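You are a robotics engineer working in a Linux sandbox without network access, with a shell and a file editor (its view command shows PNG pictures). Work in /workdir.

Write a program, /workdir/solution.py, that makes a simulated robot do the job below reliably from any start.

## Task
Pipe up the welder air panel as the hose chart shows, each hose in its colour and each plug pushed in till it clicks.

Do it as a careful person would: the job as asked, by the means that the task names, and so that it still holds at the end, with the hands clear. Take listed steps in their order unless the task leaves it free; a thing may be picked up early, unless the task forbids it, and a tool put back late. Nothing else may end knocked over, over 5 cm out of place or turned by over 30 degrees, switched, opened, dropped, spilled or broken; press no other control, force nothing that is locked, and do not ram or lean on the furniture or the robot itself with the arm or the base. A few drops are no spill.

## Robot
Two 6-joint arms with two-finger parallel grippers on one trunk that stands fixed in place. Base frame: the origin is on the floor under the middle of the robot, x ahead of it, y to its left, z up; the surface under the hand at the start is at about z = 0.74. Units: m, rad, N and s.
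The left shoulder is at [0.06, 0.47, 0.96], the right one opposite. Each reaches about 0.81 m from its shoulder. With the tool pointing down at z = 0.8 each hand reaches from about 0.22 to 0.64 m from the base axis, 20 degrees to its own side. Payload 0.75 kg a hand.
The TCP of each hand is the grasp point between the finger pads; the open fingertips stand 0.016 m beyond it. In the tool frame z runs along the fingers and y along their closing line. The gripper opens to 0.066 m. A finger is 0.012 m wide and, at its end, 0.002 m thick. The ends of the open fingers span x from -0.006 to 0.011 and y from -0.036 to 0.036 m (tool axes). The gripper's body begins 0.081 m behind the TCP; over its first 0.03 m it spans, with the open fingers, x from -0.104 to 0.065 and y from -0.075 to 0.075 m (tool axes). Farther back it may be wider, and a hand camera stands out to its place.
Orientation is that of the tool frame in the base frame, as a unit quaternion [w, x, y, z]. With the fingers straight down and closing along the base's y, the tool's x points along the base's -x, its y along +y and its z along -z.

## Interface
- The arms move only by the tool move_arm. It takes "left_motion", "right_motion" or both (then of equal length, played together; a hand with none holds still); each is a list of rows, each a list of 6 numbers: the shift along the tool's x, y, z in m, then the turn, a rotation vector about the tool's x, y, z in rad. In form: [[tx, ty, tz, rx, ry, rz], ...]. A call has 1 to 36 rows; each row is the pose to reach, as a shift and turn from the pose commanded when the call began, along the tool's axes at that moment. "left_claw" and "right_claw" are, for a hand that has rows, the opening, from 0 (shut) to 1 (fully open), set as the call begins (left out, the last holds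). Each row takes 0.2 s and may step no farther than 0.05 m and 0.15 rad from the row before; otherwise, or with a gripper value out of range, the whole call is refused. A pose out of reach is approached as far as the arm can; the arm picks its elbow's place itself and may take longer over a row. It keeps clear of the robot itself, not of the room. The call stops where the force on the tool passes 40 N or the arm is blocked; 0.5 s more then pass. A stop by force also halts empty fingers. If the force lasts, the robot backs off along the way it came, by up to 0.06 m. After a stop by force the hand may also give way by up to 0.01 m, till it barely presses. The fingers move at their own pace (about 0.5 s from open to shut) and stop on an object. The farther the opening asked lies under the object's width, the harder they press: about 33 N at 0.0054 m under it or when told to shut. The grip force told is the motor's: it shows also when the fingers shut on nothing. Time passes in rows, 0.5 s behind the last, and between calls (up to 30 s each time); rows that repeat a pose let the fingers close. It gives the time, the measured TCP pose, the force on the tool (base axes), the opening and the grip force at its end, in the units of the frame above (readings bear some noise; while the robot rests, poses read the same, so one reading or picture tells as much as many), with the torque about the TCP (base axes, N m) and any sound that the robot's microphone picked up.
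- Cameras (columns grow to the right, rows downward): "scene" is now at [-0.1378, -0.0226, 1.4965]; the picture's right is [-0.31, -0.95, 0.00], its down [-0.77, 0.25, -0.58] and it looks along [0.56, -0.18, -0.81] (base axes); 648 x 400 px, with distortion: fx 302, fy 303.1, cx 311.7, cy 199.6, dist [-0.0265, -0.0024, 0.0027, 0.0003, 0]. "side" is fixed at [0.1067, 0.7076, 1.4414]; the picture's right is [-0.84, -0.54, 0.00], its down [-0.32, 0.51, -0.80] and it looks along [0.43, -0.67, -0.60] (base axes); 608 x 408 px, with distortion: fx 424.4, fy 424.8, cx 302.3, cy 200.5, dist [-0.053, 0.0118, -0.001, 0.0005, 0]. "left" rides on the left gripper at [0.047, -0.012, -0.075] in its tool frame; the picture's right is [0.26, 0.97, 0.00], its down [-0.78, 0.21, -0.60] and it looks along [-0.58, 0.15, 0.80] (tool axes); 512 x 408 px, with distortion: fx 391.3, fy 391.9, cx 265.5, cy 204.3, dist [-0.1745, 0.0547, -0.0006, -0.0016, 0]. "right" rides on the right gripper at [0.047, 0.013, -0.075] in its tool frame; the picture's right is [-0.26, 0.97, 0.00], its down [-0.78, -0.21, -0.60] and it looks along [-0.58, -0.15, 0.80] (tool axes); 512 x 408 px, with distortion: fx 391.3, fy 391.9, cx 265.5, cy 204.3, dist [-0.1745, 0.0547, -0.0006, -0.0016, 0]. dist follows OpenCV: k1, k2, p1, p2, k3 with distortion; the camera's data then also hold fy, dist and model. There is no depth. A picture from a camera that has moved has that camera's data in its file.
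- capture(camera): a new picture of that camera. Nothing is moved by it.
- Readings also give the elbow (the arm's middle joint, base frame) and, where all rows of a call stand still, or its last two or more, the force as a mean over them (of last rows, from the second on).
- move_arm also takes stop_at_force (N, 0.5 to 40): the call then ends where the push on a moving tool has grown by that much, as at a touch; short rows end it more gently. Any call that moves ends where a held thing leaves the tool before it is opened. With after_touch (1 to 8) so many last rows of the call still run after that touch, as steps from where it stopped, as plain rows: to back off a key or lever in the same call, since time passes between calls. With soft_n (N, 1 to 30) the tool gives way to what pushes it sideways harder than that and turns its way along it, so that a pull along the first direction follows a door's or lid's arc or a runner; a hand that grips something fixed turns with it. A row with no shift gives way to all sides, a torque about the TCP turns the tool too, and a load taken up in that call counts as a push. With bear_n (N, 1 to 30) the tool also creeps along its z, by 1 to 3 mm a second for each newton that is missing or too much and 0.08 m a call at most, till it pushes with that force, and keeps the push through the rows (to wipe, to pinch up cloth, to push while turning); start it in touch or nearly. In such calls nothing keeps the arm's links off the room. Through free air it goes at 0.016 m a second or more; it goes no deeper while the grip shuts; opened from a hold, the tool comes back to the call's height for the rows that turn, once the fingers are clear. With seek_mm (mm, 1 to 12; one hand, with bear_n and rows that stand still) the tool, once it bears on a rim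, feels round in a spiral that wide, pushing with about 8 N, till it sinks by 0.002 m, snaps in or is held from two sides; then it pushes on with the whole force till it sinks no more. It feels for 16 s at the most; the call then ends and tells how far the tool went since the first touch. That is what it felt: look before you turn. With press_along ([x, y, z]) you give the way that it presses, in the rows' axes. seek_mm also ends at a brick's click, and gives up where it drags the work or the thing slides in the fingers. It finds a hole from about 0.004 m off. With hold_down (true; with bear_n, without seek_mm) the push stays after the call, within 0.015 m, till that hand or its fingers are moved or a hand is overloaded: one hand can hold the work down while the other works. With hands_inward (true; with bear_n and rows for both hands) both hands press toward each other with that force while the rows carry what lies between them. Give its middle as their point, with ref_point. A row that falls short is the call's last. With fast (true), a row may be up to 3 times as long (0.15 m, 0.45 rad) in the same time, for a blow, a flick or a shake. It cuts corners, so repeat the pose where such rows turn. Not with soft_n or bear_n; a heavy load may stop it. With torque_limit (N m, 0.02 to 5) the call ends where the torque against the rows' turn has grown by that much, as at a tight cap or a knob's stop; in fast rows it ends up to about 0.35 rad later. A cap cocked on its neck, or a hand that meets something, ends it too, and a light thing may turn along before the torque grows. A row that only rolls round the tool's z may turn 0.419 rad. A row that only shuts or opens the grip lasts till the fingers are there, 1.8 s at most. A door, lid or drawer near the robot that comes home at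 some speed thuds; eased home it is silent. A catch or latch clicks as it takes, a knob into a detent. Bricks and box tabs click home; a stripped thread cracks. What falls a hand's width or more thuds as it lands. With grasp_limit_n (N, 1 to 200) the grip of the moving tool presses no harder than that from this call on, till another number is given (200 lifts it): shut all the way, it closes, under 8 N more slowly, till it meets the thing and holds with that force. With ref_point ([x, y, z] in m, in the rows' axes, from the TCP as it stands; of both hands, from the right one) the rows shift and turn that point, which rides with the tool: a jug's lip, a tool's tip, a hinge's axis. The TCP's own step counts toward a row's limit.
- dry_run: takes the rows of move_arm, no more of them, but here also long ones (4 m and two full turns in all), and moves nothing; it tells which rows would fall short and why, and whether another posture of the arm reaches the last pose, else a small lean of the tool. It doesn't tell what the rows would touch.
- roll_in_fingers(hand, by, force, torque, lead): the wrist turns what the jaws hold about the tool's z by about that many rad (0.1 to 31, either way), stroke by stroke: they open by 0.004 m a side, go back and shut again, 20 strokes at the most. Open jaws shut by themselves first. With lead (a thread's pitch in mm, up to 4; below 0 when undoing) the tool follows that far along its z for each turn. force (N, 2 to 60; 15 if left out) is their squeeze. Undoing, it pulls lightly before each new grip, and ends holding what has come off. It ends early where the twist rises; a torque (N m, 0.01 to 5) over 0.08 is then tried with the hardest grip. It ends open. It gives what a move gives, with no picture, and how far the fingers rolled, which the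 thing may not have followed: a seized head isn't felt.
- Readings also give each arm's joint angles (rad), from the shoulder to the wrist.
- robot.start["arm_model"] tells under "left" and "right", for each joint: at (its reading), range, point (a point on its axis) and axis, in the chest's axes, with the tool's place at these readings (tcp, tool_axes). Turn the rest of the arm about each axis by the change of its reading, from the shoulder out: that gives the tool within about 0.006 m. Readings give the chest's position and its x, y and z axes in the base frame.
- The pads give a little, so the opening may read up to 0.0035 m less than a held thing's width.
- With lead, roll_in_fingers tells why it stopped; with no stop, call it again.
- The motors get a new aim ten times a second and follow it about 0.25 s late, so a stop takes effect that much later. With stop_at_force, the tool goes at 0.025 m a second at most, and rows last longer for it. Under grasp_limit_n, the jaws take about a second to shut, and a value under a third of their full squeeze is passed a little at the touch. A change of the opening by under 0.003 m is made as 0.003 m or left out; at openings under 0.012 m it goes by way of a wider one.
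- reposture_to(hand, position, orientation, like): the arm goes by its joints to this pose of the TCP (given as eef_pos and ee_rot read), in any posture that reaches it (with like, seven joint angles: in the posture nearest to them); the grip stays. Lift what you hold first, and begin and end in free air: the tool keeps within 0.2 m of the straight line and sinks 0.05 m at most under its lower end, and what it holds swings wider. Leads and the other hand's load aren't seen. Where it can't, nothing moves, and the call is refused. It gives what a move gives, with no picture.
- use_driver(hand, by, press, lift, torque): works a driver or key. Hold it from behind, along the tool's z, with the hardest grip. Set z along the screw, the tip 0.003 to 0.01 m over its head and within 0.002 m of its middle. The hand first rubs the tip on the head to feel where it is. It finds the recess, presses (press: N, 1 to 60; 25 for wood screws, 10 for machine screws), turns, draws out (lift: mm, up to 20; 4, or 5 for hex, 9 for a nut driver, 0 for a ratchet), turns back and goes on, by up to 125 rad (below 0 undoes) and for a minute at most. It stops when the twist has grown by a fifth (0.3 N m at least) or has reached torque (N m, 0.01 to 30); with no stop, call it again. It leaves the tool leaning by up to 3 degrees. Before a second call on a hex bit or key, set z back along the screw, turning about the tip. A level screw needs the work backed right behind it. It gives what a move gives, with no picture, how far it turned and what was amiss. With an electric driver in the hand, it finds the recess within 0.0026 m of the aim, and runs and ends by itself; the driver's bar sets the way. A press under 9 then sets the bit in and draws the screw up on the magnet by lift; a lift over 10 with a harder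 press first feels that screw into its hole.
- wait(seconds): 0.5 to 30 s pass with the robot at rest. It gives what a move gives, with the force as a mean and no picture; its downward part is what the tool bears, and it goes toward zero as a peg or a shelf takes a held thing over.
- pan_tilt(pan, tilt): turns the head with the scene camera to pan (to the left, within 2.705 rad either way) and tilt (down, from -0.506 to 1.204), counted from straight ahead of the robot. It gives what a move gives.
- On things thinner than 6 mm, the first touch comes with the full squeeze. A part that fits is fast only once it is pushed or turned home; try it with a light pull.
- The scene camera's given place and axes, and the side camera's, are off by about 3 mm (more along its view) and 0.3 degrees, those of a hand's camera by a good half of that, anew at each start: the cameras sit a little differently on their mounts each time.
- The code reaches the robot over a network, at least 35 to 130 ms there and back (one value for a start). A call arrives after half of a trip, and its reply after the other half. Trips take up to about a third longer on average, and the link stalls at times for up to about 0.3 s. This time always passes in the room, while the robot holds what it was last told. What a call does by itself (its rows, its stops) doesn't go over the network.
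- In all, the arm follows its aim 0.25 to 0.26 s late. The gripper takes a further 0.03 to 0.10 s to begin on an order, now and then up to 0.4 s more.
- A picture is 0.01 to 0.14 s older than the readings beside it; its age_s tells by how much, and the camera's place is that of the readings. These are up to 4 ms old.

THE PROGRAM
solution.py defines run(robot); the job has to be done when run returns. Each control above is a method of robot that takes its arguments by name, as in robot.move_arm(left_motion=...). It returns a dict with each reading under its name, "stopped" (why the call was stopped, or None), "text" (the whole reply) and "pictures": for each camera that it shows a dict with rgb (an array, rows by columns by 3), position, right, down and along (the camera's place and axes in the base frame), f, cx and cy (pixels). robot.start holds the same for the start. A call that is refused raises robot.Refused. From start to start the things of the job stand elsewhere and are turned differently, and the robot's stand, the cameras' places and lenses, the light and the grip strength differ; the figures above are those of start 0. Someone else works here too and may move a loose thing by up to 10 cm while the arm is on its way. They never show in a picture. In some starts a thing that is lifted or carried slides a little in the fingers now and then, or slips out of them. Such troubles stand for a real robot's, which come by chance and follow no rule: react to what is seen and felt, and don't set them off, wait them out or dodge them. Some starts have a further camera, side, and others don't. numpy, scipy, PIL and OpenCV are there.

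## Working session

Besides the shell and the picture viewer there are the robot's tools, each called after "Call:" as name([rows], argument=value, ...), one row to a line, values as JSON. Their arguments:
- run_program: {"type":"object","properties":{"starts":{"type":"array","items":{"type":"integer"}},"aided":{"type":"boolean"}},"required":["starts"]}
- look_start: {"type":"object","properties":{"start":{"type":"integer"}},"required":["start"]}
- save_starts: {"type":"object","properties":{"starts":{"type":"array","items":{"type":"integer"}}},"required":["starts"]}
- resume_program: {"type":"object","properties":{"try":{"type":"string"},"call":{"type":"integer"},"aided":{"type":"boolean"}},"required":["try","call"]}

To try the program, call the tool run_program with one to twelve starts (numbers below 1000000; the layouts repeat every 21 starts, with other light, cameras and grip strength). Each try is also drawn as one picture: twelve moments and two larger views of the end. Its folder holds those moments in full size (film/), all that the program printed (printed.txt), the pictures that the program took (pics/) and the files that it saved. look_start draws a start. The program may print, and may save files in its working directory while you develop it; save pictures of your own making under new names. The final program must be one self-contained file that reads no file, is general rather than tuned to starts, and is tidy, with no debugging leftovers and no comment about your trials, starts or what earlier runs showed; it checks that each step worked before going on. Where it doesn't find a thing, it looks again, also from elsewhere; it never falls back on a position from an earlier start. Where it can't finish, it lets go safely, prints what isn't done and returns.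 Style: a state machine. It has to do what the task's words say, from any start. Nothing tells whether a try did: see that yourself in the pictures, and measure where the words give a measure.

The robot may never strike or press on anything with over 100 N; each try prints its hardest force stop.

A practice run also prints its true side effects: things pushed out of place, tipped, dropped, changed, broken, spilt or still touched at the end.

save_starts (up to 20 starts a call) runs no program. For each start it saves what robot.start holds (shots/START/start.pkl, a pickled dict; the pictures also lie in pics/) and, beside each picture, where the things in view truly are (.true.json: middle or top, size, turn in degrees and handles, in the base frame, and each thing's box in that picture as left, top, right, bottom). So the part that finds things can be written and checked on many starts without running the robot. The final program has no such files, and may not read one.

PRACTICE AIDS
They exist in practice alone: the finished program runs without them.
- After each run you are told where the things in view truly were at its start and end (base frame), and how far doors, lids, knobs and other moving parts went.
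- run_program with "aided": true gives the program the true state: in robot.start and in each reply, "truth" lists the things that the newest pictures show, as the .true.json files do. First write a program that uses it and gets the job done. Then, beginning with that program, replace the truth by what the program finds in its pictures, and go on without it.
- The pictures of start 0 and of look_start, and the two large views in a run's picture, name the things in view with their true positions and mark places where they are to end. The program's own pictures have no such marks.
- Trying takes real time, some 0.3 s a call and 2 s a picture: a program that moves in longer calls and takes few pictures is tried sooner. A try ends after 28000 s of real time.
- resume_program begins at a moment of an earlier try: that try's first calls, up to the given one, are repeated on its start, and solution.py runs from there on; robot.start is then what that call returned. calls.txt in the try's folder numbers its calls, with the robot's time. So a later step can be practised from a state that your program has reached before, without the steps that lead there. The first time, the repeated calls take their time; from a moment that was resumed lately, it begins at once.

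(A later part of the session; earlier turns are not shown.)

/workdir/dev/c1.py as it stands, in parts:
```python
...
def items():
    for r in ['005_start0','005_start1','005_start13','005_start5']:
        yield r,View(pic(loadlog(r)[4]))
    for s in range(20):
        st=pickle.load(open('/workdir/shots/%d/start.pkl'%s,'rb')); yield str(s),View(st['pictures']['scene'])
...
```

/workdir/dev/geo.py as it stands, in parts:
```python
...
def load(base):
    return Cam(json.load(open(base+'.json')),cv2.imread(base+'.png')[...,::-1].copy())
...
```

```bash
cd /workdir; cat src/b_panel.py src/b_sheet.py; cat dev/tail.py dev/tr.py dev/lib.py; ls dev runs runs/008* | head -120; nproc; free -g
```

```text
# ---------------------------------------------------------------- the panel

def find_panel(view):
    """The panel's (x, y, yaw, z) from its row of blue rings in a head picture, or None."""
    blue = (view.rgb[..., 2] - view.rgb[..., :2].mean(2)) / (view.rgb.mean(2) + 0.1)
    xs, ys = np.arange(0.3, 0.85, 2 * MM), np.arange(-0.7, 0.7, 2 * MM)
    z = TABLE_Z + PORT_HEIGHT
    plane = np.stack(np.broadcast_arrays(xs[:, None], ys[None], z), -1)
    flat = sample(np.minimum(blue, 0.5), view.project(plane))
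    spots = ndimage.gaussian_filter(flat, 3) - ndimage.gaussian_filter(flat, 8)

    def rings(x, y, yaw):
        x, y, yaw = (np.asarray(value)[..., None] for value in (x, y, yaw))
        cells = np.stack([y + np.cos(yaw) * Panel.SIDEWAYS - ys[0], x - np.sin(yaw) * Panel.SIDEWAYS - xs[0]], -1)
        return sample(spots, cells / (2 * MM))

    best, spans = np.array([0.56, 0.0, 0.0]), np.array([0.16, 0.24, 0.3])
    for counts, cap in (((55, 81, 41), 0.04), ((9, 9, 9), 0.2), ((9, 9, 9), 0.2)):
        grid = np.meshgrid(*[middle + span * np.linspace(-1, 1, n) for middle, span, n in zip(best, spans, counts)])
        score = np.minimum(rings(*grid), cap).sum(-1)
        best = np.array([values.flat[score.argmax()] for values in grid])
        spans = 3 * spans / counts
    return np.append(best, z) if np.sum(rings(*best) > 0.02) >= 13 else None


def spot_rings(view, panel):
    """Blue rings on the panel's face, as (sideways, upward) from its middle."""
    across = panel.local(view.eye)[1] + np.arange(-0.3, 0.3, MM)
    rise = np.arange(-0.06, 0.06, MM)
    pixels = view.project(panel.middle + across[None, :, None] * panel.left + rise[:, None, None] * UP)
    seen = view.visible(pixels).astype(np.float32)
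    blue = sample(view.colour("blue"), pixels) * seen
    radius = np.hypot(*np.mgrid[-16:17, -16:17])
    parts = [(radius > 6.5) & (radius < 9.5), radius < 4.5, (radius > 12) & (radius < 15)]
    kernels = [part.astype(np.float32) / part.sum() for part in parts]
    band, hole, outside = (cv2.filter2D(blue, -1, kernel) / np.maximum(cv2.filter2D(seen, -1, kernel), least)
                           for kernel, least in zip(kernels, (0.6, 0.3, 0.4)))
    score = band - hole - 2 * outside
    rows, columns = np.nonzero((score == ndimage.maximum_filter(score, 21)) & (score > 0.45))
    return np.column_stack([across[columns], rise[rows]])


def measure_ring(view, panel, centre):
    """Fits circles to the outer and inner rim of the ring near centre.

    Gives the ring's middle as (column, row, log of its distance) with the covariance of that, or None.
    """
    angles = np.linspace(0, 2 * np.pi, 48, endpoint=False)
    around = np.column_stack([np.cos(angles), np.sin(angles)])
    face = panel.frame[:3, 1:3].T
    radii = np.arange(2, 15, 0.2) * MM
    pixels = view.project(centre + radii[None, :, None] * (around @ face)[:, None])
    rgb = sample(view.rgb, pixels)
    slope = ndimage.gaussian_filter1d(rgb[..., 2] - rgb[..., :2].mean(-1), 2, axis=1, order=1)
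    share = sample(view.colour("blue"), pixels)
    spokes = np.arange(len(angles))
    points, wanted = [], []
    for radius, sign in ((RING_RADIUS, -1), (RING_INSIDE, 1)):
        rise = sign * slope * (np.roll(share, -6 * sign, 1) > 0.4) * (np.roll(share, 6 * sign, 1) < 0.4)
        rim = (rise * (np.abs(radii - radius) < 3 * MM))[:, 4:-4].argmax(1) + 4
        near = np.maximum(rise[spokes[:, None], rim[:, None] + np.arange(-3, 4)], 0) ** 2
        found = (near[:, 3] > 0) & view.visible(pixels[spokes, rim])
        reach = radii[rim] + 0.2 * MM * (near @ np.arange(-3, 4)) / (near.sum(1) + 1e-12)
        points += list((around * reach[:, None])[found])
        wanted += [radius] * found.sum()
    if len(points) < 24:
        return None
    points, wanted = np.array(points), np.array(wanted)

    middles = np.mgrid[-12:13, -12:13].reshape(2, -1).T * 0.25 * MM
    misses = np.linalg.norm(points[None] - middles[:, None], axis=2) - wanted
    circle = np.append(middles[np.minimum(np.abs(misses), 0.6 * MM).sum(1).argmin()], RING_RADIUS)
    pixel = np.linalg.norm(centre - view.eye) / view.focal[0]
    for limit in (0.8 * MM, 0.5 * MM, 0.3 * MM):
        miss = np.linalg.norm(points - circle[:2], axis=1) - wanted * circle[2] / RING_RADIUS
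        good = np.abs(miss) < limit + 0.5 * pixel
        if good.sum() < 24 or np.sum(good & (wanted == RING_RADIUS)) < 12:
            return None
        slopes = np.column_stack([unit(points - circle[:2]), wanted / RING_RADIUS])[good]
        spread = np.linalg.inv(slopes.T @ slopes + np.diag([0, 0, 1.0]) + 1e-6 * np.eye(3))
        circle += spread @ (slopes.T @ miss[good] + [0, 0, RING_RADIUS - circle[2]])

    def reading(values):
        middle = centre + values[:2] @ face
        return np.append(view.project(middle), np.log(np.linalg.norm(middle - view.eye) * RING_RADIUS / values[2]))

    change = jacobian(reading, circle)
    floor = np.diag([0.4, 0.4, 0.01 + 0.3 * pixel / RING_RADIUS]) ** 2
    return reading(circle), change @ spread @ change.T * pixel ** 2 + floor


def jacobian(function, values, step=1e-5):
    base = function(values)
    return np.column_stack([(function(values + step * axis) - base) / step for axis in np.eye(len(values))])


# ---------------------------------------------------------------- the chart

# How much of the red, green and blue light each ink takes away.
INKS = unit(np.array([[39, 65, 65], [70, 60, 38], [27, 40, 88], [66, 46, 59], [58, 58, 58]]))


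def read_chart(view, panel):
    """The hoses that the chart behind the panel shows, as (colour, (port, port)), or None.

    The chart draws the ports as a row of dots in the panel's order, and each hose as a bracket under two of them.
    """
    rows, columns = np.mgrid[-80:100, -200:201]
    sheet = np.array([0.16, 0, 0.255]) - 2 * MM * (rows[..., None] * heading(0, 1.2) + columns[..., None] * LEFT)
    rgb = sample(view.rgb, view.project(place(panel.frame, sheet)))
    paper = cv2.GaussianBlur(cv2.morphologyEx(rgb, cv2.MORPH_CLOSE, np.ones((15, 15))), (0, 0), 4)
    ink = np.clip(1 - rgb / (paper + 0.01), 0, 1)
    dark = ink.max(-1)

    stems = ndimage.uniform_filter1d(dark, 14, axis=0, origin=-7)
    blots = ndimage.uniform_filter(ink.min(-1), 5)
    trials = np.array(list(itertools.product(np.arange(170, 231), np.arange(0.62, 0.86, 0.004))))
    dots = (trials[:, :1] - trials[:, 1:] * Panel.SIDEWAYS / (2 * MM) + 0.5).astype(int)
    gaps = (dots[:, 1:] + dots[:, :-1]) // 2
    scores = np.array([(blots[row] + stems[row + 5])[dots].mean(1) - (blots[row] + stems[row + 5])[gaps].mean(1)
                       for row in range(120)])
    top, best = np.unravel_index(scores.argmax(), scores.shape)
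    dots = dots[best]

    tints = np.array([ink[top + 8:top + 20, dot - 2:dot + 3].mean((0, 1)) for dot in dots])
    colours = (tints @ INKS.T).argmax(1)
    lines = ndimage.maximum_filter(dark, 3)

    def bracket(pair):
        """How clearly the two dots are joined, by the weakest stretch of the best bracket."""
        first, last = dots[list(pair)]
        strokes = [np.concatenate([lines[top:row, first], lines[row, first:last], lines[top:row, last]])
                   for row in range(top + 15, top + 60)]
        return max(np.percentile(stroke, 4) for stroke in strokes) / lines[top + 8:top + 20, [first, last]].mean()

    def pairings(ports):
        if not ports:
            yield []
        for other in ports[1:]:
            yield from ([(ports[0], other)] + rest for rest in pairings([port for port in ports[1:] if port != other]))

    hoses = []
    for index, colour in enumerate(COLOURS):
        ports = np.nonzero(colours == index)[0].tolist()
        if len(ports) % 2 or len(ports) > 8:
            return None
        clearness, pairs = max((min(map(bracket, pairs), default=1), pairs) for pairs in pairings(ports))
        if clearness < 0.45:
            return None
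        hoses += [(colour, pair) for pair in pairs]
    return hoses




# ---- development recorder ----
import pickle as _pk, time as _tm, traceback as _tb
_inner_run = run
_LIMIT = LIMIT_PLACEHOLDER
_REC = None
def _n(v, k=1000, d=1): return '[' + ' '.join('%.*f' % (d, k * x) for x in np.ravel(v)) + ']'
def _show(p): return '%s %s yaw %.0f pitch %.0f s %.2f' % (p.colour, _n(p.seam), np.degrees(np.arctan2(p.axis[1], p.axis[0])), np.degrees(np.arcsin(p.axis[2])), p.score)
class _Rec:
    def __init__(s, robot):
        s._r = robot; s.start = robot.start; s.Refused = robot.Refused; s.log = []; s.clock = 0; s.views = {}; s.truth = []; s.job = None; s.f = None
        s._add('start', {}, robot.start)
    def _add(s, name, kw, r):
        d = {k: v for k, v in r.items() if k != 'pictures'}
        d['pictures'] = {c: {k: (v if k != 'rgb' else cv2.imencode('.png', v)[1].tobytes()) for k, v in p.items()} for c, p in r.get('pictures', {}).items()}
        s.log.append((name, kw, d)); s.clock = r.get('clock', s.clock)
        if name == 'capture': s.truth = [t for t in r.get('truth', []) if 'plug' in t['name']]
    def __getattr__(s, name):
        f = getattr(s._r, name)
        def g(**kw):
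            r = f(**kw); s._add(name, kw, r)
            ex = [l for l in r['text'].split(chr(10)) if not l.startswith(('clock', 'left_', 'right_', 'chest', 'head', 'taken', 'stops so far')) and 'allow a turn' not in l]
            if ex or name != 'move_arm' and kw.get('camera') not in HANDS: print('    #%d' % (len(s.log) - 1), name, kw.get('camera', ''), ' | '.join(ex))
            return r
        return g
def _true(p):
    T = [t for t in _REC.truth if np.linalg.norm(np.array(t['centre']) - p.seam) < 0.02]
    if not T: return ''
    t = min(T, key=lambda t: np.linalg.norm(np.array(t['centre']) - p.seam)); a = heading(np.radians(t['yaw'] + 90), np.radians(90 - t['tilt']))
    return ' TRUE d%s yaw %.0f pitch %.0f' % (_n(p.seam - np.array(t['centre']) + 0.001 * a), (t['yaw'] + 270) % 360 - 180, 90 - t['tilt'])
def _wrap(cls, name, after=None, before=None):
    f = getattr(cls, name)
    def g(self, *a, **k):
        if before:
            r = before(self, *a, **k)
            if r is not None: return r
        r = f(self, *a, **k)
        if after: after(self, r, *a, **k)
        return r
    setattr(cls, name, g)
def _state(name):
    def b(j):
        _REC.job = j
        if name == 'choose' and (sum(e.seated for e in j.ends) >= _LIMIT or _REC.clock > 45 * _LIMIT + 60): return State.FINISH
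        p = j.plan
        print('%s %s t=%.0f #%d' % (name.upper(), '%s%d' % (j.end.colour, j.end.port) if name != 'choose' and j.end else '', _REC.clock, len(_REC.log) - 1), ('%s b%d tilt %.2f roll %.2f skew %.1f open %.0f cost %.1f at %s%s' % (p.arm.hand[0], p.branch, p.tilt, p.roll, p.skew, p.opening * 1000, p.cost, _loc(j.end.plug), '' if j.end.partner.seated else ' land %s' % _loc(j.route.landing))) if name == 'grasp' else 'roll %.2f' % j.roll if name == 'align' else '')
    _wrap(Job, name, before=b)
def _loc(p): return '%s/%.0f/%.0f s%.2f' % (_n(_REC.job.panel.local(p.seam) + [0, 0, PORT_HEIGHT], d=0), np.degrees(np.arctan2(p.axis[1], p.axis[0])), np.degrees(np.arcsin(p.axis[2])), p.score)
for _s in State:
    if _s is not State.DONE: _state(_s.name.lower())
def _moved(a, r, goals, **k):
    g = goals[-1]
    print('    move', a.hand[0], _n(g[:3, 3], d=0), 'err', _n((a.tool - g)[:3, 3]), 'F', _n(a.force, 1, 0), 'gap %.1f' % (a.gap * 1000), 'q', _n(a.joints, 1, 2))
_wrap(Arm, 'move', _moved)
def _gave(a, r, force, point): _REC.f = np.linalg.norm(force)
_wrap(Arm, 'give', _gave)
def _slid(a, r, goal, lead):
    print('    push tip', _n(_REC.job.tip_error()), 'F', _n(a.force, 1), 'gap %.1f' % (a.gap * 1000), 'f %s' % ('%.0f' % _REC.f if _REC.f is not None else '-')); _REC.f = None
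_wrap(Arm, 'slide', _slid)
def _looked(a, v, hidden=()):
    j = _REC.job; i = len(_REC.log) - 1
    _REC.views[i] = dict(frame=v.frame, tool=v.tool, gap=a.gap, hand=a.hand, panel=a.calibration.state[:4].copy(), state=a.calibration.state.copy(), held=a.held and (a.held.colour, a.held.seam, a.held.axis, a.held.score), seated=[(e.colour, e.port) for e in j.ends if e.seated], end=j.end and (j.end.colour, j.end.port))
    print('  #%d look rings %s' % (i, [int(r) for r in v.rings]), '' if a.held is None else 'held %s pitch %.1f yaw %.1f s %.2f tip %s%s' % (_n(a.held.at(GRIP_STATION) - GRIP), np.degrees(np.arctan2(a.held.axis[2], -a.held.axis[0]) - j.plan.tilt), np.degrees(a.held.axis[1]), a.held.score, _n(j.tip_error()), _true(a.held.moved(v.tool))))
_wrap(Arm, 'look', _looked)
def _noted(j, shown, view, colours=None):
    for e in shown: print('      %s%d' % ('*' if e is j.end else ' ', e.port), e.colour, _loc(e.plug), _true(e.plug))
_wrap(Job, 'note', _noted)
_wrap(Arm, 'grip', lambda a, r, o: print('    grip gap %.1f' % (a.gap * 1000), 'force', _REC.log[-1][2].get(a.hand + '_gripper_force')))
EXTRA_PLACEHOLDER
def run(robot):
    import sys
    global _REC
    _REC = rec = _Rec(robot); t = _tm.time(); out = sys.stdout; sys.stdout = open('trace.txt', 'w'); np.set_printoptions(suppress=True, linewidth=200); err = ''
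    try:
        _inner_run(rec)
        rec.capture(camera='scene')
    except Exception:
        print(_tb.format_exc()); err = _tb.format_exc()[-300:]
    finally:
        _pk.dump(rec.log, open('log.pkl', 'wb')); _pk.dump(rec.views, open('views.pkl', 'wb')); sys.stdout.close(); sys.stdout = out
        print('seated', sum(e.seated for e in rec.job.ends), 'setbacks', sum(e.setbacks for e in rec.job.ends), 'clock %.0f real %.0f' % (rec.clock, _tm.time() - t), err)
import sys,re
# compact trace: tr.py RUN [from_t to_t] ; env V=1 for push details
import os
V=int(os.environ.get('V',0))
run=sys.argv[1]; lo,hi=(float(sys.argv[2]),float(sys.argv[3])) if len(sys.argv)>3 else (0,1e9)
t=0; out=['']; push=[]; last=''; heard=''
def flush():
    global push,heard
    if not push: return
    if V: out.append('   '+' '.join('%s(%s,%s)f%s/%d'%p for p in push)+heard)
    else:
        g=[p for p in push if p[3]=='-']; q=[p for p in push if p[3]!='-']
        if q: out[-1]+=' {%s,%s>%s f%s/%d%s}'%(*(g[-1][1:3] if g else '??'),q[-1][0],q[-1][3],max(p[4] for p in q),heard)
    push=[]; heard=''
for l in open('/workdir/runs/%s/trace.txt'%run):
    l=l.rstrip(); m=re.search(r' t=(\d+) #',l)
    if m: t=int(m.group(1))
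    if not lo<=t<=hi: continue
    s=l.strip()
    if s.startswith('push tip'):
        m=re.match(r'push tip \[(\S+) (\S+) (\S+)\] F \[(\S+) .* f (\S+)',s); push.append((m.group(1),m.group(2),m.group(3),m.group(5),-float(m.group(4)))); continue
    if 'move_arm' in s and push: heard+=(' '+s.split('heard:')[1].split('|')[0].strip()[:12] if 'heard' in s else '')+(' STOP' if 'stopped' in s else ''); continue
    if s.startswith(('RELEASE','ALIGN','RECOVER','PULL')) or re.match(r'[a-z_]+, ',s): flush()
    if s.startswith('GRASP'): out.append(s[6:170].replace('tilt ','').replace('roll ','r').replace('skew ','k').replace('open ','o').replace('cost ','c'))
    elif s.startswith(('SET_DOWN','Traceback','File','INSPECT','Not done: no','NOTE')): out.append(' '+s[:140])
    elif re.match(r'[a-z_]+, ',s): out.append(' !t=%d #%s '%(t,last)+s[:120].replace('plug for port ','#'))
    elif s.startswith('grip gap') and 'force 0.' not in s: out[-1]+=' g'+s.split()[2]
    elif s.startswith('#') and 'look' in s:
        last=s.split()[0][1:]
        if 'held' in s and V: out.append('   '+s.replace('look rings ','')[:150])
    elif s.startswith('*') and V: out.append('   '+s[:130])
    elif 'move_arm' in s: out[-1]+=' <'+s.replace('move_arm','')[:90]+'>'
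print('\n'.join(out))
import sys,glob,pickle,time,json
sys.path.insert(0,'/workdir/dev')
import importlib.util
open('/workdir/dev/_core.py','w').write(''.join(open(f).read() for f in sorted(glob.glob('/workdir/src/[a-z]_*.py'))))
from _core import *
from mont import mont
np.set_printoptions(precision=4,suppress=True,linewidth=170)
def loadlog(d): return pickle.load(open(('/workdir/runs/'+d if '/' not in d else d)+'/log.pkl','rb'))
def pic(entry,c=None):
    ps=entry[2]['pictures']; c=c or list(ps)[0]; p=dict(ps[c])
    p['rgb']=cv2.imdecode(np.frombuffer(p['rgb'],np.uint8),1); return p
class Fake:
    def __init__(s,start): s.start=start
def bgr(view): return np.ascontiguousarray((view.rgb[...,::-1]*255).astype(np.uint8))
def draw(im,view,plug,k=1,text=None):
    pts,_,c=outline(plug,view.eye); pts=place(pose(upright(plug.axis),plug.seam),pts)
    for u,cc in zip(view.project(pts),c): cv2.circle(im,tuple(np.round(((u+.5)*k-.5)*8).astype(int)),8,(255,0,255) if cc else (255,255,0),-1,cv2.LINE_AA,3)
    cv2.putText(im,text or '%.2f'%plug.score,tuple((view.project(plug.seam)*k+[15,0]).astype(int)),0,0.5,(0,0,255),1)
def tplugs(truth):
    out=[]
    for t in truth:
        if 'plug' in t['name']:
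            a=heading(np.radians(t['yaw']+90),np.radians(90-t['tilt'])); out.append(Plug(t['name'].split()[0],np.array(t['centre'])-0.001*a,a))
    return out
def views(run):
    V=pickle.load(open('/workdir/runs/%s/views.pkl'%run,'rb'))
    class D(dict):
        def __getitem__(s,i):
            import copy; v=copy.copy(dict.__getitem__(s,i)); v.rgb=v.rgb.astype(np.float32)/255; v.smooth=cv2.GaussianBlur(v.rgb,(0,0),0.6); v.open=v.open.astype(np.float32); v.maps={}; return v
    return D(V)
def crop(view,centre,half=(70,95),k=3):
    c=np.round(centre).astype(int); im=(np.clip(view.rgb[...,::-1]*1.3,0,1)**0.75*255).astype(np.uint8)
    im=cv2.copyMakeBorder(im,200,200,200,200,0)[c[1]+200-half[1]:c[1]+200+half[1],c[0]+200-half[0]:c[0]+200+half[0]]
    im=cv2.resize(im,None,fx=k,fy=k,interpolation=cv2.INTER_CUBIC); o=c-np.array(half)
    def dot(us,col,r=8):
        for u in np.reshape(us,(-1,2)): cv2.circle(im,tuple(np.round(((u-o+.5)*k-.5)*8).astype(int).tolist()),r,col,-1,cv2.LINE_AA,3)
    return im,dot

def overlay(v,p,half=(60,85),k=3,text=''):
    im,dot=crop(v,v.project(p.at(-0.004)),half,k); pts,_,cc=outline(p,v.eye); u=v.project(place(pose(upright(p.axis),p.seam),pts)); vis=v.visible(u)
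    dot(u[vis&cc],(255,0,255),10); dot(u[vis&~cc],(255,255,0),10); dot(u[~vis],(0,0,255),6); cv2.putText(im,text,(3,16),0,0.55,(0,255,255),2); return im
dev:
_core.py
ba0.pkl
ba1.pkl
ba5.pkl
c0.py
c1.py
c2.py
cr.py
e1.py
e2.py
g1.py
g2.py
g3.py
g4.py
g5.py
g6.py
g7.py
g8.py
g9.py
geo.py
k1.py
k2.py
k3.py
k4.py
k5.py
k6.py
k7.py
k8.py
k9.py
lay.py
lib.py
m1.png
m2.png
mont.py
o1.py
p1.py
p2.py
p3.py
replay.py
show.py
stub.py
t1.py
t2.py
tail.py
tr.py
x1.py
x2.py
x3.py
z1.py
z2.py
z3.py
z4.py
z5.py
z6.py
z7.py
z8.py
z9.py

runs:
002_start0
003_start0
003_start1
003_start5
004_start1
004_start13
005_start0
005_start1
005_start13
005_start5
006_start0
006_start1
006_start13
006_start5
007_start1
008_start0
008_start1
008_start13
008_start2
008_start5
008_start7

runs/008_start0:
calls.txt
film
film.png
log.pkl
pics
printed.txt
solution.py
trace.txt
views.pkl

runs/008_start1:
calls.txt
film
film.png
log.pkl
pics
printed.txt
solution.py
trace.txt
views.pkl

runs/008_start13:
calls.txt
film
film.png
log.pkl
pics
printed.txt
solution.py
trace.txt
views.pkl

runs/008_start2:
calls.txt
film
film.png
log.pkl
2
               total        used        free      shared  buff/cache   available
Mem:               3           0           3           0           0           3
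Swap:              0           0           0
```

```bash
cd /workdir; for s in 1 13 0; do echo "== $s"; python dev/tr.py 008_start$s; done
```

```text
== 1

blue3 t=25 #20 l b1 0.35 r0.16 k0.0 o27 c1.9 at [-136 215 6]/-17/1 s0.93 land [-32 273 8]/-0/0 s0.00 g14.9 {-0.3,-0.3>16.3 f15/27 snap}
blue0 t=62 #56 l b1 0.65 r0.16 k0.4 o37 c12.2 at [-26 155 7]/-43/1 s0.90 g14.6 {-0.4,0.6>16.4 f21/29 snap}
black5 t=99 #88 l b1 0.55 r-0.08 k0.0 o27 c0.4 at [-131 -21 6]/7/2 s0.73 land [-32 57 8]/-1/0 s0.00 g15.0 {-1.4,0.6>15.9 f24/27 snap}
black6 t=142 #127 l b1 0.45 r-0.08 k0.0 o27 c0.8 at [-201 20 7]/-77/6 s0.63 g14.9 {-1.9,0.2>16.7 f27/30 snap}
yellow11 t=182 #161 r b-1 0.85 r0.00 k0.0 o27 c2.5 at [-141 -274 7]/13/0 s0.79 land [-32 -87 8]/-1/0 s0.00 g14.4 {0.4,0.7>16.8 f21/30 snap}
yellow9 t=225 #195 r b1 0.55 r-0.16 k0.0 o27 c4.8 at [-190 -207 9]/-138/-2 s0.94 g14.9 {-0.3,-0.7>16.8 f24/32 snap STOP}
red15 t=261 #226 r b1 0.55 r0.00 k0.0 o27 c1.8 at [-113 -242 7]/-17/0 s0.92 land [-32 -291 8]/-1/0 s0.00 g14.4 {0.7,0.2>17.7 f24/31 snap}
red12 t=296 #258 r b-1 0.85 r-0.08 k-0.2 o32 c5.2 at [-27 -265 8]/20/-0 s0.84 g14.6 {-0.7,-0.1>18.0 f15/26 snap}
blue14 t=330 #290 r b-1 0.85 r0.00 k0.0 o27 c2.7 at [-46 -435 7]/-6/0 s0.70 land [-32 -249 8]/-1/0 s0.00 g14.5 {0.6,-1.0>-3.5 f6/26} {0.5,-2.4>-3.4 f6/27} {1.6,0.5>8.0 f18/38 STOP} {0.2,-0.6>8.5 f24/37 STOP} {0.4,-0.5>19.4 f27/35 snap}
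blue13 t=419 #380 r b1 0.85 r-0.08 k-0.2 o32 c8.6 at [-26 -303 8]/-23/1 s0.81 g14.5 {-1.1,-1.4>31.3 f9/15} {1.1,-4.0>31.8 f0/22} {0.3,1.4>31.2 f9/14} {-0.5,-1.4>29.5 f3/26 STOP} {-0.4,-3.5>30.4 f3/14} {-1.4,0.3>13.2 f33/48}
 !t=514 #482 push, blue #14: the plug did not click
 SET_DOWN blue13 t=526 #500
 !t=536 #506 approach, blue #14: the plug cannot be taken where it lies
 !t=540 #510 approach, blue #14: the plug cannot be taken where it lies
 !t=543 #514 approach, blue #14: the plug cannot be taken where it lies
 !t=547 #518 approach, blue #14: the plug cannot be taken where it lies
 !t=551 #522 approach, blue #14: the plug cannot be taken where it lies
== 13

blue3 t=24 #20 l b1 0.55 r0.08 k0.0 o27 c0.3 at [-69 228 7]/-9/1 s0.91 land [-32 273 8]/-0/0 s0.00 g14.9 {-0.8,-0.9>16.9 f27/31 snap}
blue0 t=61 #54 l b1 0.65 r0.00 k0.0 o27 c0.6 at [-57 322 6]/35/1 s0.90 g14.9 {-0.3,0.2>18.5 f27/31 snap}
yellow9 t=107 #95 r b-1 0.85 r0.00 k0.0 o27 c2.6 at [-111 -260 9]/18/-0 s0.72 land [-32 9 8]/-0/0 s0.00 g14.6 {1.1,0.2>13.6 f18/26 snap}
yellow11 t=148 #128 r b1 0.45 r-0.08 k0.0 o27 c1.5 at [-159 -106 8]/-109/1 s0.92 g14.6 {0.1,0.7>16.8 f24/31 snap}
red1 t=185 #160 l b1 0.65 r0.08 k0.0 o27 c1.1 at [-95 410 5]/4/2 s0.91 land [-32 249 8]/-0/0 s0.00 <#164   stopped in row 2 (left hand): the force on the tool passed its limit at 46 N (the r>
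 !t=185 #160 grasp, red #2: the move was stopped: stopped in row 2 (left hand): the force on the tool passed its limit a
blue14 t=202 #172 r b1 0.25 r0.08 k0.0 o27 c2.2 at [-90 -375 7]/31/1 s0.92 land [-32 -237 8]/-0/0 s0.00 g14.6 {0.3,0.8>16.4 f30/34 snap}
blue13 t=241 #209 r b-1 0.85 r0.00 k0.0 o27 c6.2 at [-32 -231 8]/20/-0 s0.75 g14.6 {-0.4,-0.1>19.6 f21/33 snap}
red1 t=277 #242 l b1 0.65 r0.08 k0.0 o27 c1.0 at [-95 409 6]/4/1 s0.91 land [-32 249 8]/-0/0 s0.00 g14.9 {-0.4,0.5>16.5 f24/29 snap}
red2 t=314 #275 l b1 0.55 r-0.16 k0.0 o27 c6.5 at [-52 394 6]/43/1 s0.91 g14.4 {0.1,0.4>15.7 f33/34} {1.1,0.5>16.6 f33/35} <#328   stopped in row 3 (left hand): the force on the tool passed its limit at 40 N (the r>
 !t=361 #308 align, red #3: the move was stopped: stopped in row 3 (left hand): the force on the tool passed its limit a
 SET_DOWN red2 t=362 #328 <#329   stopped in row 5 (left hand): the held thing left the tool; the commanded pose is n>
red2 t=373 #336 l b1 0.65 r0.00 k0.0 o27 c0.2 at [-9 256 45]/-0/3 s0.93 g14.9 <#340   stopped in row 4 (left hand): the held thing left the tool; the commanded pose is n>
 !t=377 #336 carry, red #3: the move was stopped: stopped in row 4 (left hand): the held thing left the tool; the comman
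red2 t=388 #347 l b1 0.65 r0.24 k0.0 o27 c0.4 at [-14 256 47]/-2/-1 s0.95 g14.9 <#353   stopped in row 4 (left hand): the held thing left the tool; the commanded pose is n>
 !t=394 #347 carry, red #3: the move was stopped: stopped in row 4 (left hand): the held thing left the tool; the comman
red2 t=404 #360 l b1 0.45 r0.00 k0.0 o27 c0.2 at [-18 256 48]/-2/-2 s0.92 g14.6 <#365   stopped in row 3 (left hand): the force on the tool passed its limit at 40 N (the r>
 !t=409 #360 carry, red #3: the move was stopped: stopped in row 3 (left hand): the force on the tool passed its limit a
 SET_DOWN red2 t=410 #365
 !t=419 #373 approach, red #3: the plug is not where it was
 !t=427 #379 approach, red #3: the plug is not where it was
== 0

blue13 t=27 #21 r b1 0.55 r-0.08 k0.0 o27 c0.6 at [-119 -347 8]/-15/0 s0.88 land [-33 -315 8]/0/0 s0.00 g14.9 {0.5,0.3>16.7 f24/32 snap}
blue14 t=62 #52 r b1 0.65 r0.00 k0.0 o27 c1.1 at [-50 -345 8]/-23/0 s0.86 g14.4 {-1.0,-0.1>14.9 f12/26 snap}
red12 t=91 #79 r b1 0.45 r0.00 k0.0 o27 c0.2 at [-124 -187 7]/-12/0 s0.92 land [-32 -153 8]/1/0 s0.00 g14.4 {-0.0,-0.4>17.3 f33/34 snap STOP}
red15 t=128 #114 r b1 0.45 r-0.08 k0.0 o27 c1.8 at [-81 -97 7]/42/1 s0.93 g14.6 {0.2,0.4>16.7 f24/35 snap}
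blue3 t=164 #145 l b1 0.55 r0.00 k0.0 o27 c0.2 at [-171 226 6]/34/2 s0.92 land [-32 261 8]/1/0 s0.00 g14.6 {0.0,0.5>13.2 f18/33 STOP} {0.0,-0.2>15.7 f27/31 snap}
 !t=212 #193 approach, blue #1: the plug cannot be taken where it lies
blue0 t=220 #199 l b1 0.65 r0.00 k0.0 o27 c2.0 at [-47 335 6]/30/1 s0.89 g14.9 {-0.1,0.0>17.5 f21/35 snap}
red2 t=252 #229 l b1 0.55 r0.00 k0.0 o27 c0.4 at [-110 315 7]/28/1 s0.92 land [-32 303 8]/1/0 s0.00 g14.6 {0.6,0.0>16.2 f21/30 snap}
red1 t=287 #260 l b1 0.75 r0.08 k0.0 o27 c5.3 at [-27 335 8]/20/1 s0.85 g14.6 {-1.2,0.5>15.7 f18/26 snap}
green8 t=320 #291 l b1 0.75 r0.08 k0.0 o27 c2.8 at [-90 92 8]/-15/-0 s0.80 land [-32 -105 8]/1/0 s0.00 g14.9 {-3.2,0.4>-0.0 f6/19} {0.1,0.6>11.9 f33/33}
 !t=362 #313 align, green #9: the hand did not arrive
 SET_DOWN green8 t=364 #333
 !t=364 #313 recover, green #9: the hand did not arrive
```

View /workdir/runs/008_start1/film.png

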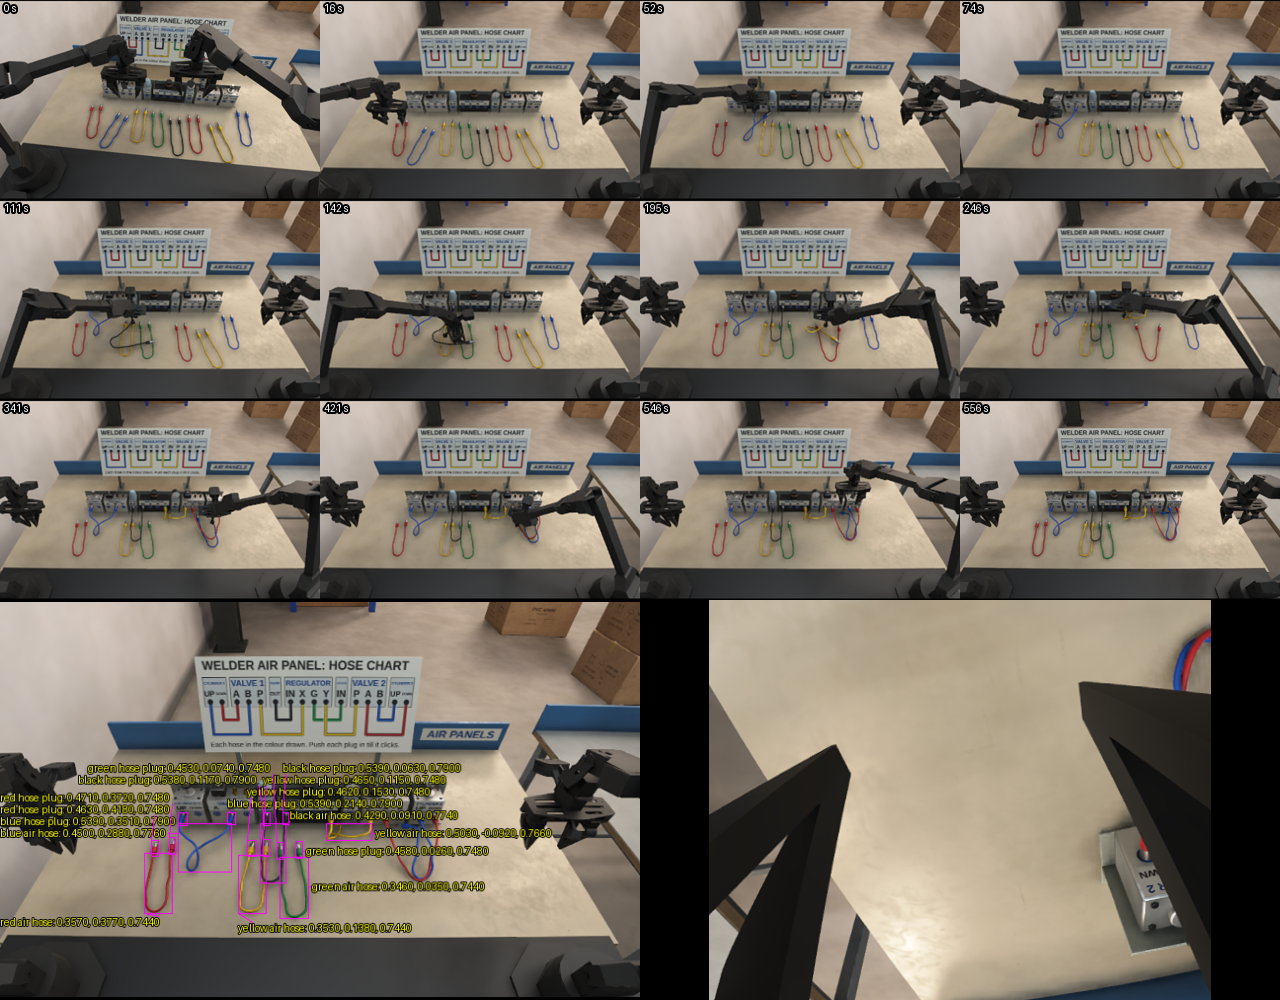

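```bash
cd /workdir; for s in 5 2 7; do echo "== $s"; python dev/tr.py 008_start$s; done; grep -n -A14 "SET_DOWN" runs/008_start1/trace.txt | cut -c1-150 | head -40; cat dev/cr.py
```

```text
== 5

blue3 t=24 #20 l b1 0.55 r0.00 k0.0 o27 c0.1 at [-134 236 7]/1/0 s0.89 land [-34 274 8]/1/0 s0.00 g14.6 {-0.7,0.5>17.3 f21/28 snap}
blue0 t=58 #51 l b1 0.55 r0.00 k0.0 o27 c0.4 at [-149 323 6]/69/2 s0.94 g14.4 {1.1,0.0>18.4 f21/31 snap}
yellow7 t=97 #83 r b1 0.55 r0.00 k0.0 o27 c0.0 at [-150 113 7]/15/1 s0.94 land [-32 94 8]/0/0 s0.00 g14.6 {0.2,-0.0>14.9 f24/31 snap}
yellow4 t=137 #116 l b1 0.45 r-0.16 k0.0 o27 c1.5 at [-120 189 7]/63/1 s0.92 g14.6 {0.1,-1.0>16.9 f24/32 snap}
black6 t=174 #147 r b1 0.65 r0.00 k0.0 o27 c0.4 at [-122 -81 7]/-2/6 s0.53 land [-32 123 8]/0/0 s0.00 g14.6 {1.6,0.5>17.4 f21/27 snap}
 !t=221 #193 approach, black #6: the plug is not where it was
black5 t=242 #199 l b1 0.65 r0.16 k0.0 o27 c1.6 at [-215 5 12]/-124/-1 s0.65 g14.6 {0.7,0.0>16.9 f21/30 snap}
red1 t=278 #229 l b1 0.65 r0.00 k0.0 o21 c4.4 at [-130 379 8]/10/-6 s0.70 land [-32 249 8]/1/0 s0.00 g14.2 {-0.7,-0.4>19.0 f27/33 snap}
red2 t=313 #262 l b1 0.85 r-0.08 k-0.2 o32 c18.2 at [-23 337 7]/37/-1 s0.80 g17.5
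 !t=313 #262 grasp, red #3: the fingers closed to 17.5 mm, which is not the sleeve alone
red2 t=329 #273 l b1 0.85 r0.08 k-0.2 o32 c17.9 at [-22 334 7]/40/-0 s0.78 g15.1 <#276   stopped in row 4 (left hand): the force on the tool passed its limit at 40 N (the r>
 !t=332 #273 carry, red #3: the move was stopped: stopped in row 4 (left hand): the force on the tool passed its limit a
 SET_DOWN red2 t=334 #276 <#277   stopped in row 5 (left hand): the force on the tool passed its limit at 40 N (the r>
 !t=343 #284 approach, red #3: the plug cannot be taken where it lies
 !t=349 #290 approach, red #3: the plug cannot be taken where it lies
 !t=354 #296 approach, red #3: the plug cannot be taken where it lies
 !t=360 #302 approach, red #3: the plug cannot be taken where it lies
== 2

blue3 t=23 #20 l b1 0.55 r0.00 k0.0 o27 c0.0 at [-52 207 6]/8/2 s0.93 land [-31 249 8]/-0/0 s0.00 g14.5 {-1.0,-0.2>17.3 f27/34 snap}
blue0 t=57 #53 l b1 0.75 r0.00 k0.0 o27 c1.3 at [-36 294 7]/23/-0 s0.93 g14.4 {-0.5,-0.8>15.5 f18/25 snap}
yellow7 t=90 #82 r b1 0.55 r0.00 k0.0 o27 c0.0 at [-120 138 7]/18/1 s0.95 land [-32 105 8]/-0/0 s0.00 g14.4 {0.0,0.8>16.4 f33/35 STOP} <#111   stopped in row 3 (right hand): the force on the tool passed its limit at 40 N (the >
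 !t=118 #91 align, yellow #8: the move was stopped: stopped in row 3 (right hand): the force on the tool passed its lim
 SET_DOWN yellow7 t=119 #111 <#112   stopped in row 10 (right hand): the held thing left the tool; the commanded pose is>
red2 t=135 #120 l b1 0.55 r0.00 k0.0 o27 c0.0 at [-67 315 7]/11/1 s0.93 land [-32 315 8]/0/0 s0.00 g14.5 {-0.8,0.4>17.7 f27/36 snap}
red1 t=168 #152 l b1 0.75 r0.16 k0.0 o27 c5.0 at [-28 335 8]/14/0 s0.85 g14.5 {-0.2,0.2>15.8 f24/31 snap}
yellow4 t=201 #185 l b1 0.65 r-0.08 k0.0 o27 c1.3 at [-46 76 7]/-5/0 s0.82 land [-32 99 8]/0/0 s0.00 g8.5
 !t=201 #185 grasp, yellow #5: the fingers closed to 8.5 mm, which is not the sleeve alone
yellow4 t=215 #196 l b1 0.75 r0.00 k-0.2 o32 c2.6 at [-27 71 8]/-9/1 s0.81 land [-32 99 8]/0/0 s0.00 g14.5 {0.4,-1.1>17.4 f30/36 snap}
yellow7 t=256 #231 r b1 0.45 r0.16 k0.0 o27 c2.1 at [-75 45 7]/-42/0 s0.94 g14.5 {0.9,0.4>16.8 f27/35 snap STOP}
red12 t=290 #266 r b1 0.25 r-0.08 k0.0 o27 c2.6 at [-142 -175 8]/12/-0 s0.94 land [-32 -153 8]/0/0 s0.00 g14.5 {1.4,-0.7>13.7 f33/37} {-2.3,-3.2>0.5 f6/20} {0.0,1.2>14.2 f33/35} {0.9,0.5>13.8 f33/37 STOP} {1.3,-0.1>13.5 f30/36 STOP} {-4.7,-7.8>0.3 f6/16}
 !t=385 #374 push, red #13: the plug did not click
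 SET_DOWN red12 t=389 #382
black6 t=401 #390 r b1 0.55 r0.00 k0.0 o27 c0.4 at [-160 -96 12]/-21/-6 s0.57 land [-32 135 8]/0/0 s0.00 g0.0
 !t=401 #390 grasp, black #7: the fingers closed to 0.0 mm, which is not the sleeve alone
 !t=411 #400 approach, black #7: the plug is not where it was
black6 t=422 #406 r b1 0.45 r0.00 k0.0 o27 c1.1 at [-150 -95 12]/-12/0 s0.57 land [-32 123 8]/0/0 s0.00 g14.4 {0.4,-0.1>34.9 f30/34 STOP}
 !t=448 #414 align, black #7: the plug has slipped from the fingers
 !t=471 #470 find, black #7: the plug was not found
 !t=486 #486 find, black #7: the plug was not found
 !t=502 #502 find, black #7: the plug was not found
red12 t=525 #507 r b1 0.85 r0.08 k0.0 o27 c4.4 at [-57 -172 9]/41/-8 s0.78 land [-32 -153 8]/0/0 s0.00 g14.4 {0.2,0.8>17.4 f21/35 snap}
red15 t=562 #538 r b-1 0.85 r-0.16 k-0.2 o32 c7.9 at [-30 -105 8]/25/-0 s0.80 g14.5 {-0.1,-0.5>15.7 f18/26 snap}
 !t=585 #577 find, black #7: the plug was not found
== 7

red12 t=28 #21 r b1 0.55 r0.00 k0.0 o27 c0.0 at [-142 -122 6]/1/1 s0.92 land [-34 -286 8]/0/0 s0.00 g14.6 {0.4,0.8>15.6 f24/29 snap}
red15 t=62 #52 r b1 0.85 r-0.16 k-0.2 o32 c19.9 at [-25 -189 9]/29/-8 s0.72 <#53   stopped in row 5 (right hand): the force on the tool passed its limit at 40 N (the r>
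 !t=62 #52 grasp, red #16: the move was stopped: stopped in row 5 (right hand): the force on the tool passed its limit
 !t=72 #60 approach, red #16: the plug is not where it was
red15 t=85 #66 r b1 0.75 r-0.16 k-0.4 o31 c14.4 at [-24 -160 8]/42/0 s0.92 g14.9 {0.4,0.3>15.6 f24/33 snap}
green8 t=124 #99 l b1 0.65 r0.00 k0.0 o27 c0.7 at [-123 78 6]/5/2 s0.89 land [-32 -105 8]/1/0 s0.00 g14.6 {2.1,-1.8>-0.2 f6/18} {-1.1,0.4>13.6 f30/36 STOP} {1.5,-0.1>9.9 f33/32} {0.6,-2.3>-0.8 f6/15} {-0.7,1.3>15.0 f30/33 STOP} {-0.9,-0.2>11.6 f27/35 STOP}
 !t=216 #195 push, green #9: the plug did not click
 SET_DOWN green8 t=227 #211
yellow7 t=241 #219 l b1 0.55 r0.00 k0.0 o27 c0.0 at [-30 100 8]/5/-0 s0.87 land [-32 81 8]/1/0 s0.00 g14.6 {0.2,0.1>18.4 f27/33 snap}
yellow4 t=276 #251 l b1 0.65 r0.00 k0.0 o27 c0.4 at [-56 124 8]/34/1 s0.88 g14.3 {1.0,-0.8>16.7 f15/25 snap}
blue3 t=310 #281 l b1 0.45 r0.08 k0.0 o27 c0.7 at [-161 231 7]/16/2 s0.94 land [-32 261 8]/1/0 s0.00 g14.6 {-0.9,0.2>16.4 f24/31 snap}
 !t=342 #315 approach, blue #1: the plug is not where it was
blue0 t=358 #321 l b1 0.25 r0.00 k0.0 o27 c1.9 at [-196 328 7]/83/2 s0.92 g14.6 {-0.2,-0.1>16.2 f27/32 snap}
black6 t=392 #351 l b1 0.65 r-0.08 k0.0 o27 c2.1 at [-76 -82 8]/1/-1 s0.62 land [-32 123 8]/1/0 s0.00 g14.6 {-1.1,0.3>17.3 f21/31 snap}
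 !t=424 #380 approach, black #6: the plug cannot be taken where it lies
 !t=432 #388 approach, black #6: the plug cannot be taken where it lies
 !t=439 #396 approach, black #6: the plug cannot be taken where it lies
 !t=442 #412 find, black #6: the plug was not found
 !t=462 #420 approach, black #6: the plug cannot be taken where it lies
 !t=465 #436 find, black #6: the plug was not found
 !t=483 #442 approach, black #6: the plug cannot be taken where it lies
701:SET_DOWN blue13 t=526 #500 
702-    move r [474 -266 766] err [6.3 3.0 20.0] F [-3 -6 26] gap 14.8 q [0.74 0.79 2.18 -2.35 1.17 2.98]
703-    move r [480 -263 786] err [-1.4 -0.5 -5.3] F [1 3 -6] gap 26.6 q [0.74 0.80 2.18 -2.35 1.17 2.98]
704-    move r [430 -263 870] err [-0.3 1.9 0.1] F [3 2 -9] gap 26.8 q [0.87 0.44 2.39 -2.18 1.11 2.85]
705-CHOOSE  t=532 #503 
706-FIND blue13 t=532 #503 
707-    #504 reposture_to  
708-    move r [414 -245 885] err [-1.0 -1.2 -0.9] F [0 1 -5] gap 65.8 q [0.57 0.33 1.72 0.02 1.06 0.51]
709-  #506 look rings [13] 
710-      *13 blue [-7 -267 8]/75/-4 s0.76 
711-CHOOSE  t=536 #506 
712-APPROACH blue13 t=536 #506 
713-approach, blue plug for port 14: the plug cannot be taken where it lies
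714-RECOVER blue13 t=536 #506 
715-    move r [413 -246 884] err [0.8 -0.6 0.1] F [2 2 -1] gap 65.8 q [0.57 0.33 1.72 0.02 1.06 0.50]
from lib import *
# usage: cr.py cols run:idx ...   crops around the fingertips
ims=[]
for a in sys.argv[2:]:
    run,i=a.split(':'); L=loadlog(run); im=pic(L[int(i)])['rgb'][...,::-1]
    im=(np.clip(im/255*1.25,0,1)**0.8*255).astype(np.uint8); cv2.putText(im,a,(5,22),0,0.6,(0,255,255),2); ims.append(cv2.resize(im,(512,408)))
c=int(sys.argv[1])
while len(ims)%c: ims.append(ims[0]*0)
cv2.imwrite('/workdir/pics/a.png',np.vstack([np.hstack(ims[k:k+c]) for k in range(0,len(ims),c)]))
```

```bash
cd /workdir; grep -h "look rings.*held" runs/008_*/trace.txt | sed -E 's/.*held \[(\S+) (\S+) (\S+)\] pitch (\S+) yaw (\S+) s (\S+).*/\1 \2 \3 \4 \5 \6/' | python -c "
import sys,numpy as np
np.set_printoptions(precision=2,suppress=True)
a=np.loadtxt(sys.stdin); print(len(a)); print(np.percentile(a,[2,10,25,50,75,90,98],axis=0))"; grep -h "heard" runs/008_start0/trace.txt | head -3; python - <<'P'
import pickle
L=pickle.load(open('/workdir/runs/008_start13/log.pkl','rb'))
for i,(n,k,r) in enumerate(L):
    if 'heard' in r['text']: print(r['text']); print({k:v for k,v in r.items() if k not in('text','pictures') and not k.startswith(('left','right'))}); break
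P
```

```text
128
[[ -4.48  -1.85  -6.56 -10.5   -2.03   0.48]
 [ -1.23  -1.6   -2.53  -3.23  -0.7    0.68]
 [ -0.7   -1.1   -1.42  -1.23  -0.3    0.74]
 [  0.9    0.2   -0.4   -0.25   0.1    0.78]
 [  2.     0.9    0.9    1.12   0.6    0.82]
 [  4.48   1.43   3.33   6.06   1.13   0.85]
 [  9.24   2.1    7.13  18.     2.89   0.89]]
    #45 move_arm  heard: snap
    #72 move_arm  heard: snap
    #106 move_arm  heard: snap | stopped in row 1 (right hand): the force on the tool passed its limit at 40 N (the readings are from after the stop); the commanded pose is now the measured one
clock: 52.1
left_eef_pos: [0.5313, 0.1169, 0.8]
left_ee_rot: [0.266, -0.009, 0.964, -0.001]
left_ft_force: [-31.3, 9.3, 2.6]
left_wrist_torque: [-0.01, 0.4, 0.16]
left_finger_gap: 0.0149
left_gripper_force: 33.3
left_joint angles: [0.764, 0.792, 0.0, 1.328, -0.585, 0.705, 1.175]
left_elbow: [0.244, 0.293, 1.128]
right_eef_pos: [0.2957, -0.4771, 0.9706]
right_ee_rot: [-0.002, -0.009, 1.0, -0.011]
right_ft_force: [1.9, -0.5, -1.9]
right_wrist_torque: [0.03, 0.0, 0.01]
right_finger_gap: 0.066
right_gripper_force: 0.1
right_joint angles: [-0.01, -0.356, 0.0, 2.238, -0.024, 1.265, -0.021]
right_elbow: [0.011, -0.4702, 1.262]
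left joints allow a turn about the tool's z of: [4.189, -1.745]
chest position: [-0.0005, -0.0, 0.9601]
chest axes: [[1.0, 0.0, 0.0005], [0.0, 1.0, 0.0], [-0.0005, 0.0, 1.0]]
head pan, tilt: [0.0, 0.78]
heard: snap
{'stopped': None, 'clock': 52.1, 'chest position': [-0.0005, -0.0, 0.9601], 'chest axes': [[1.0, 0.0, 0.0005], [0.0, 1.0, 0.0], [-0.0005, 0.0, 1.0]], 'head pan, tilt': [0.0, 0.78], 'heard': 'snap'}
```

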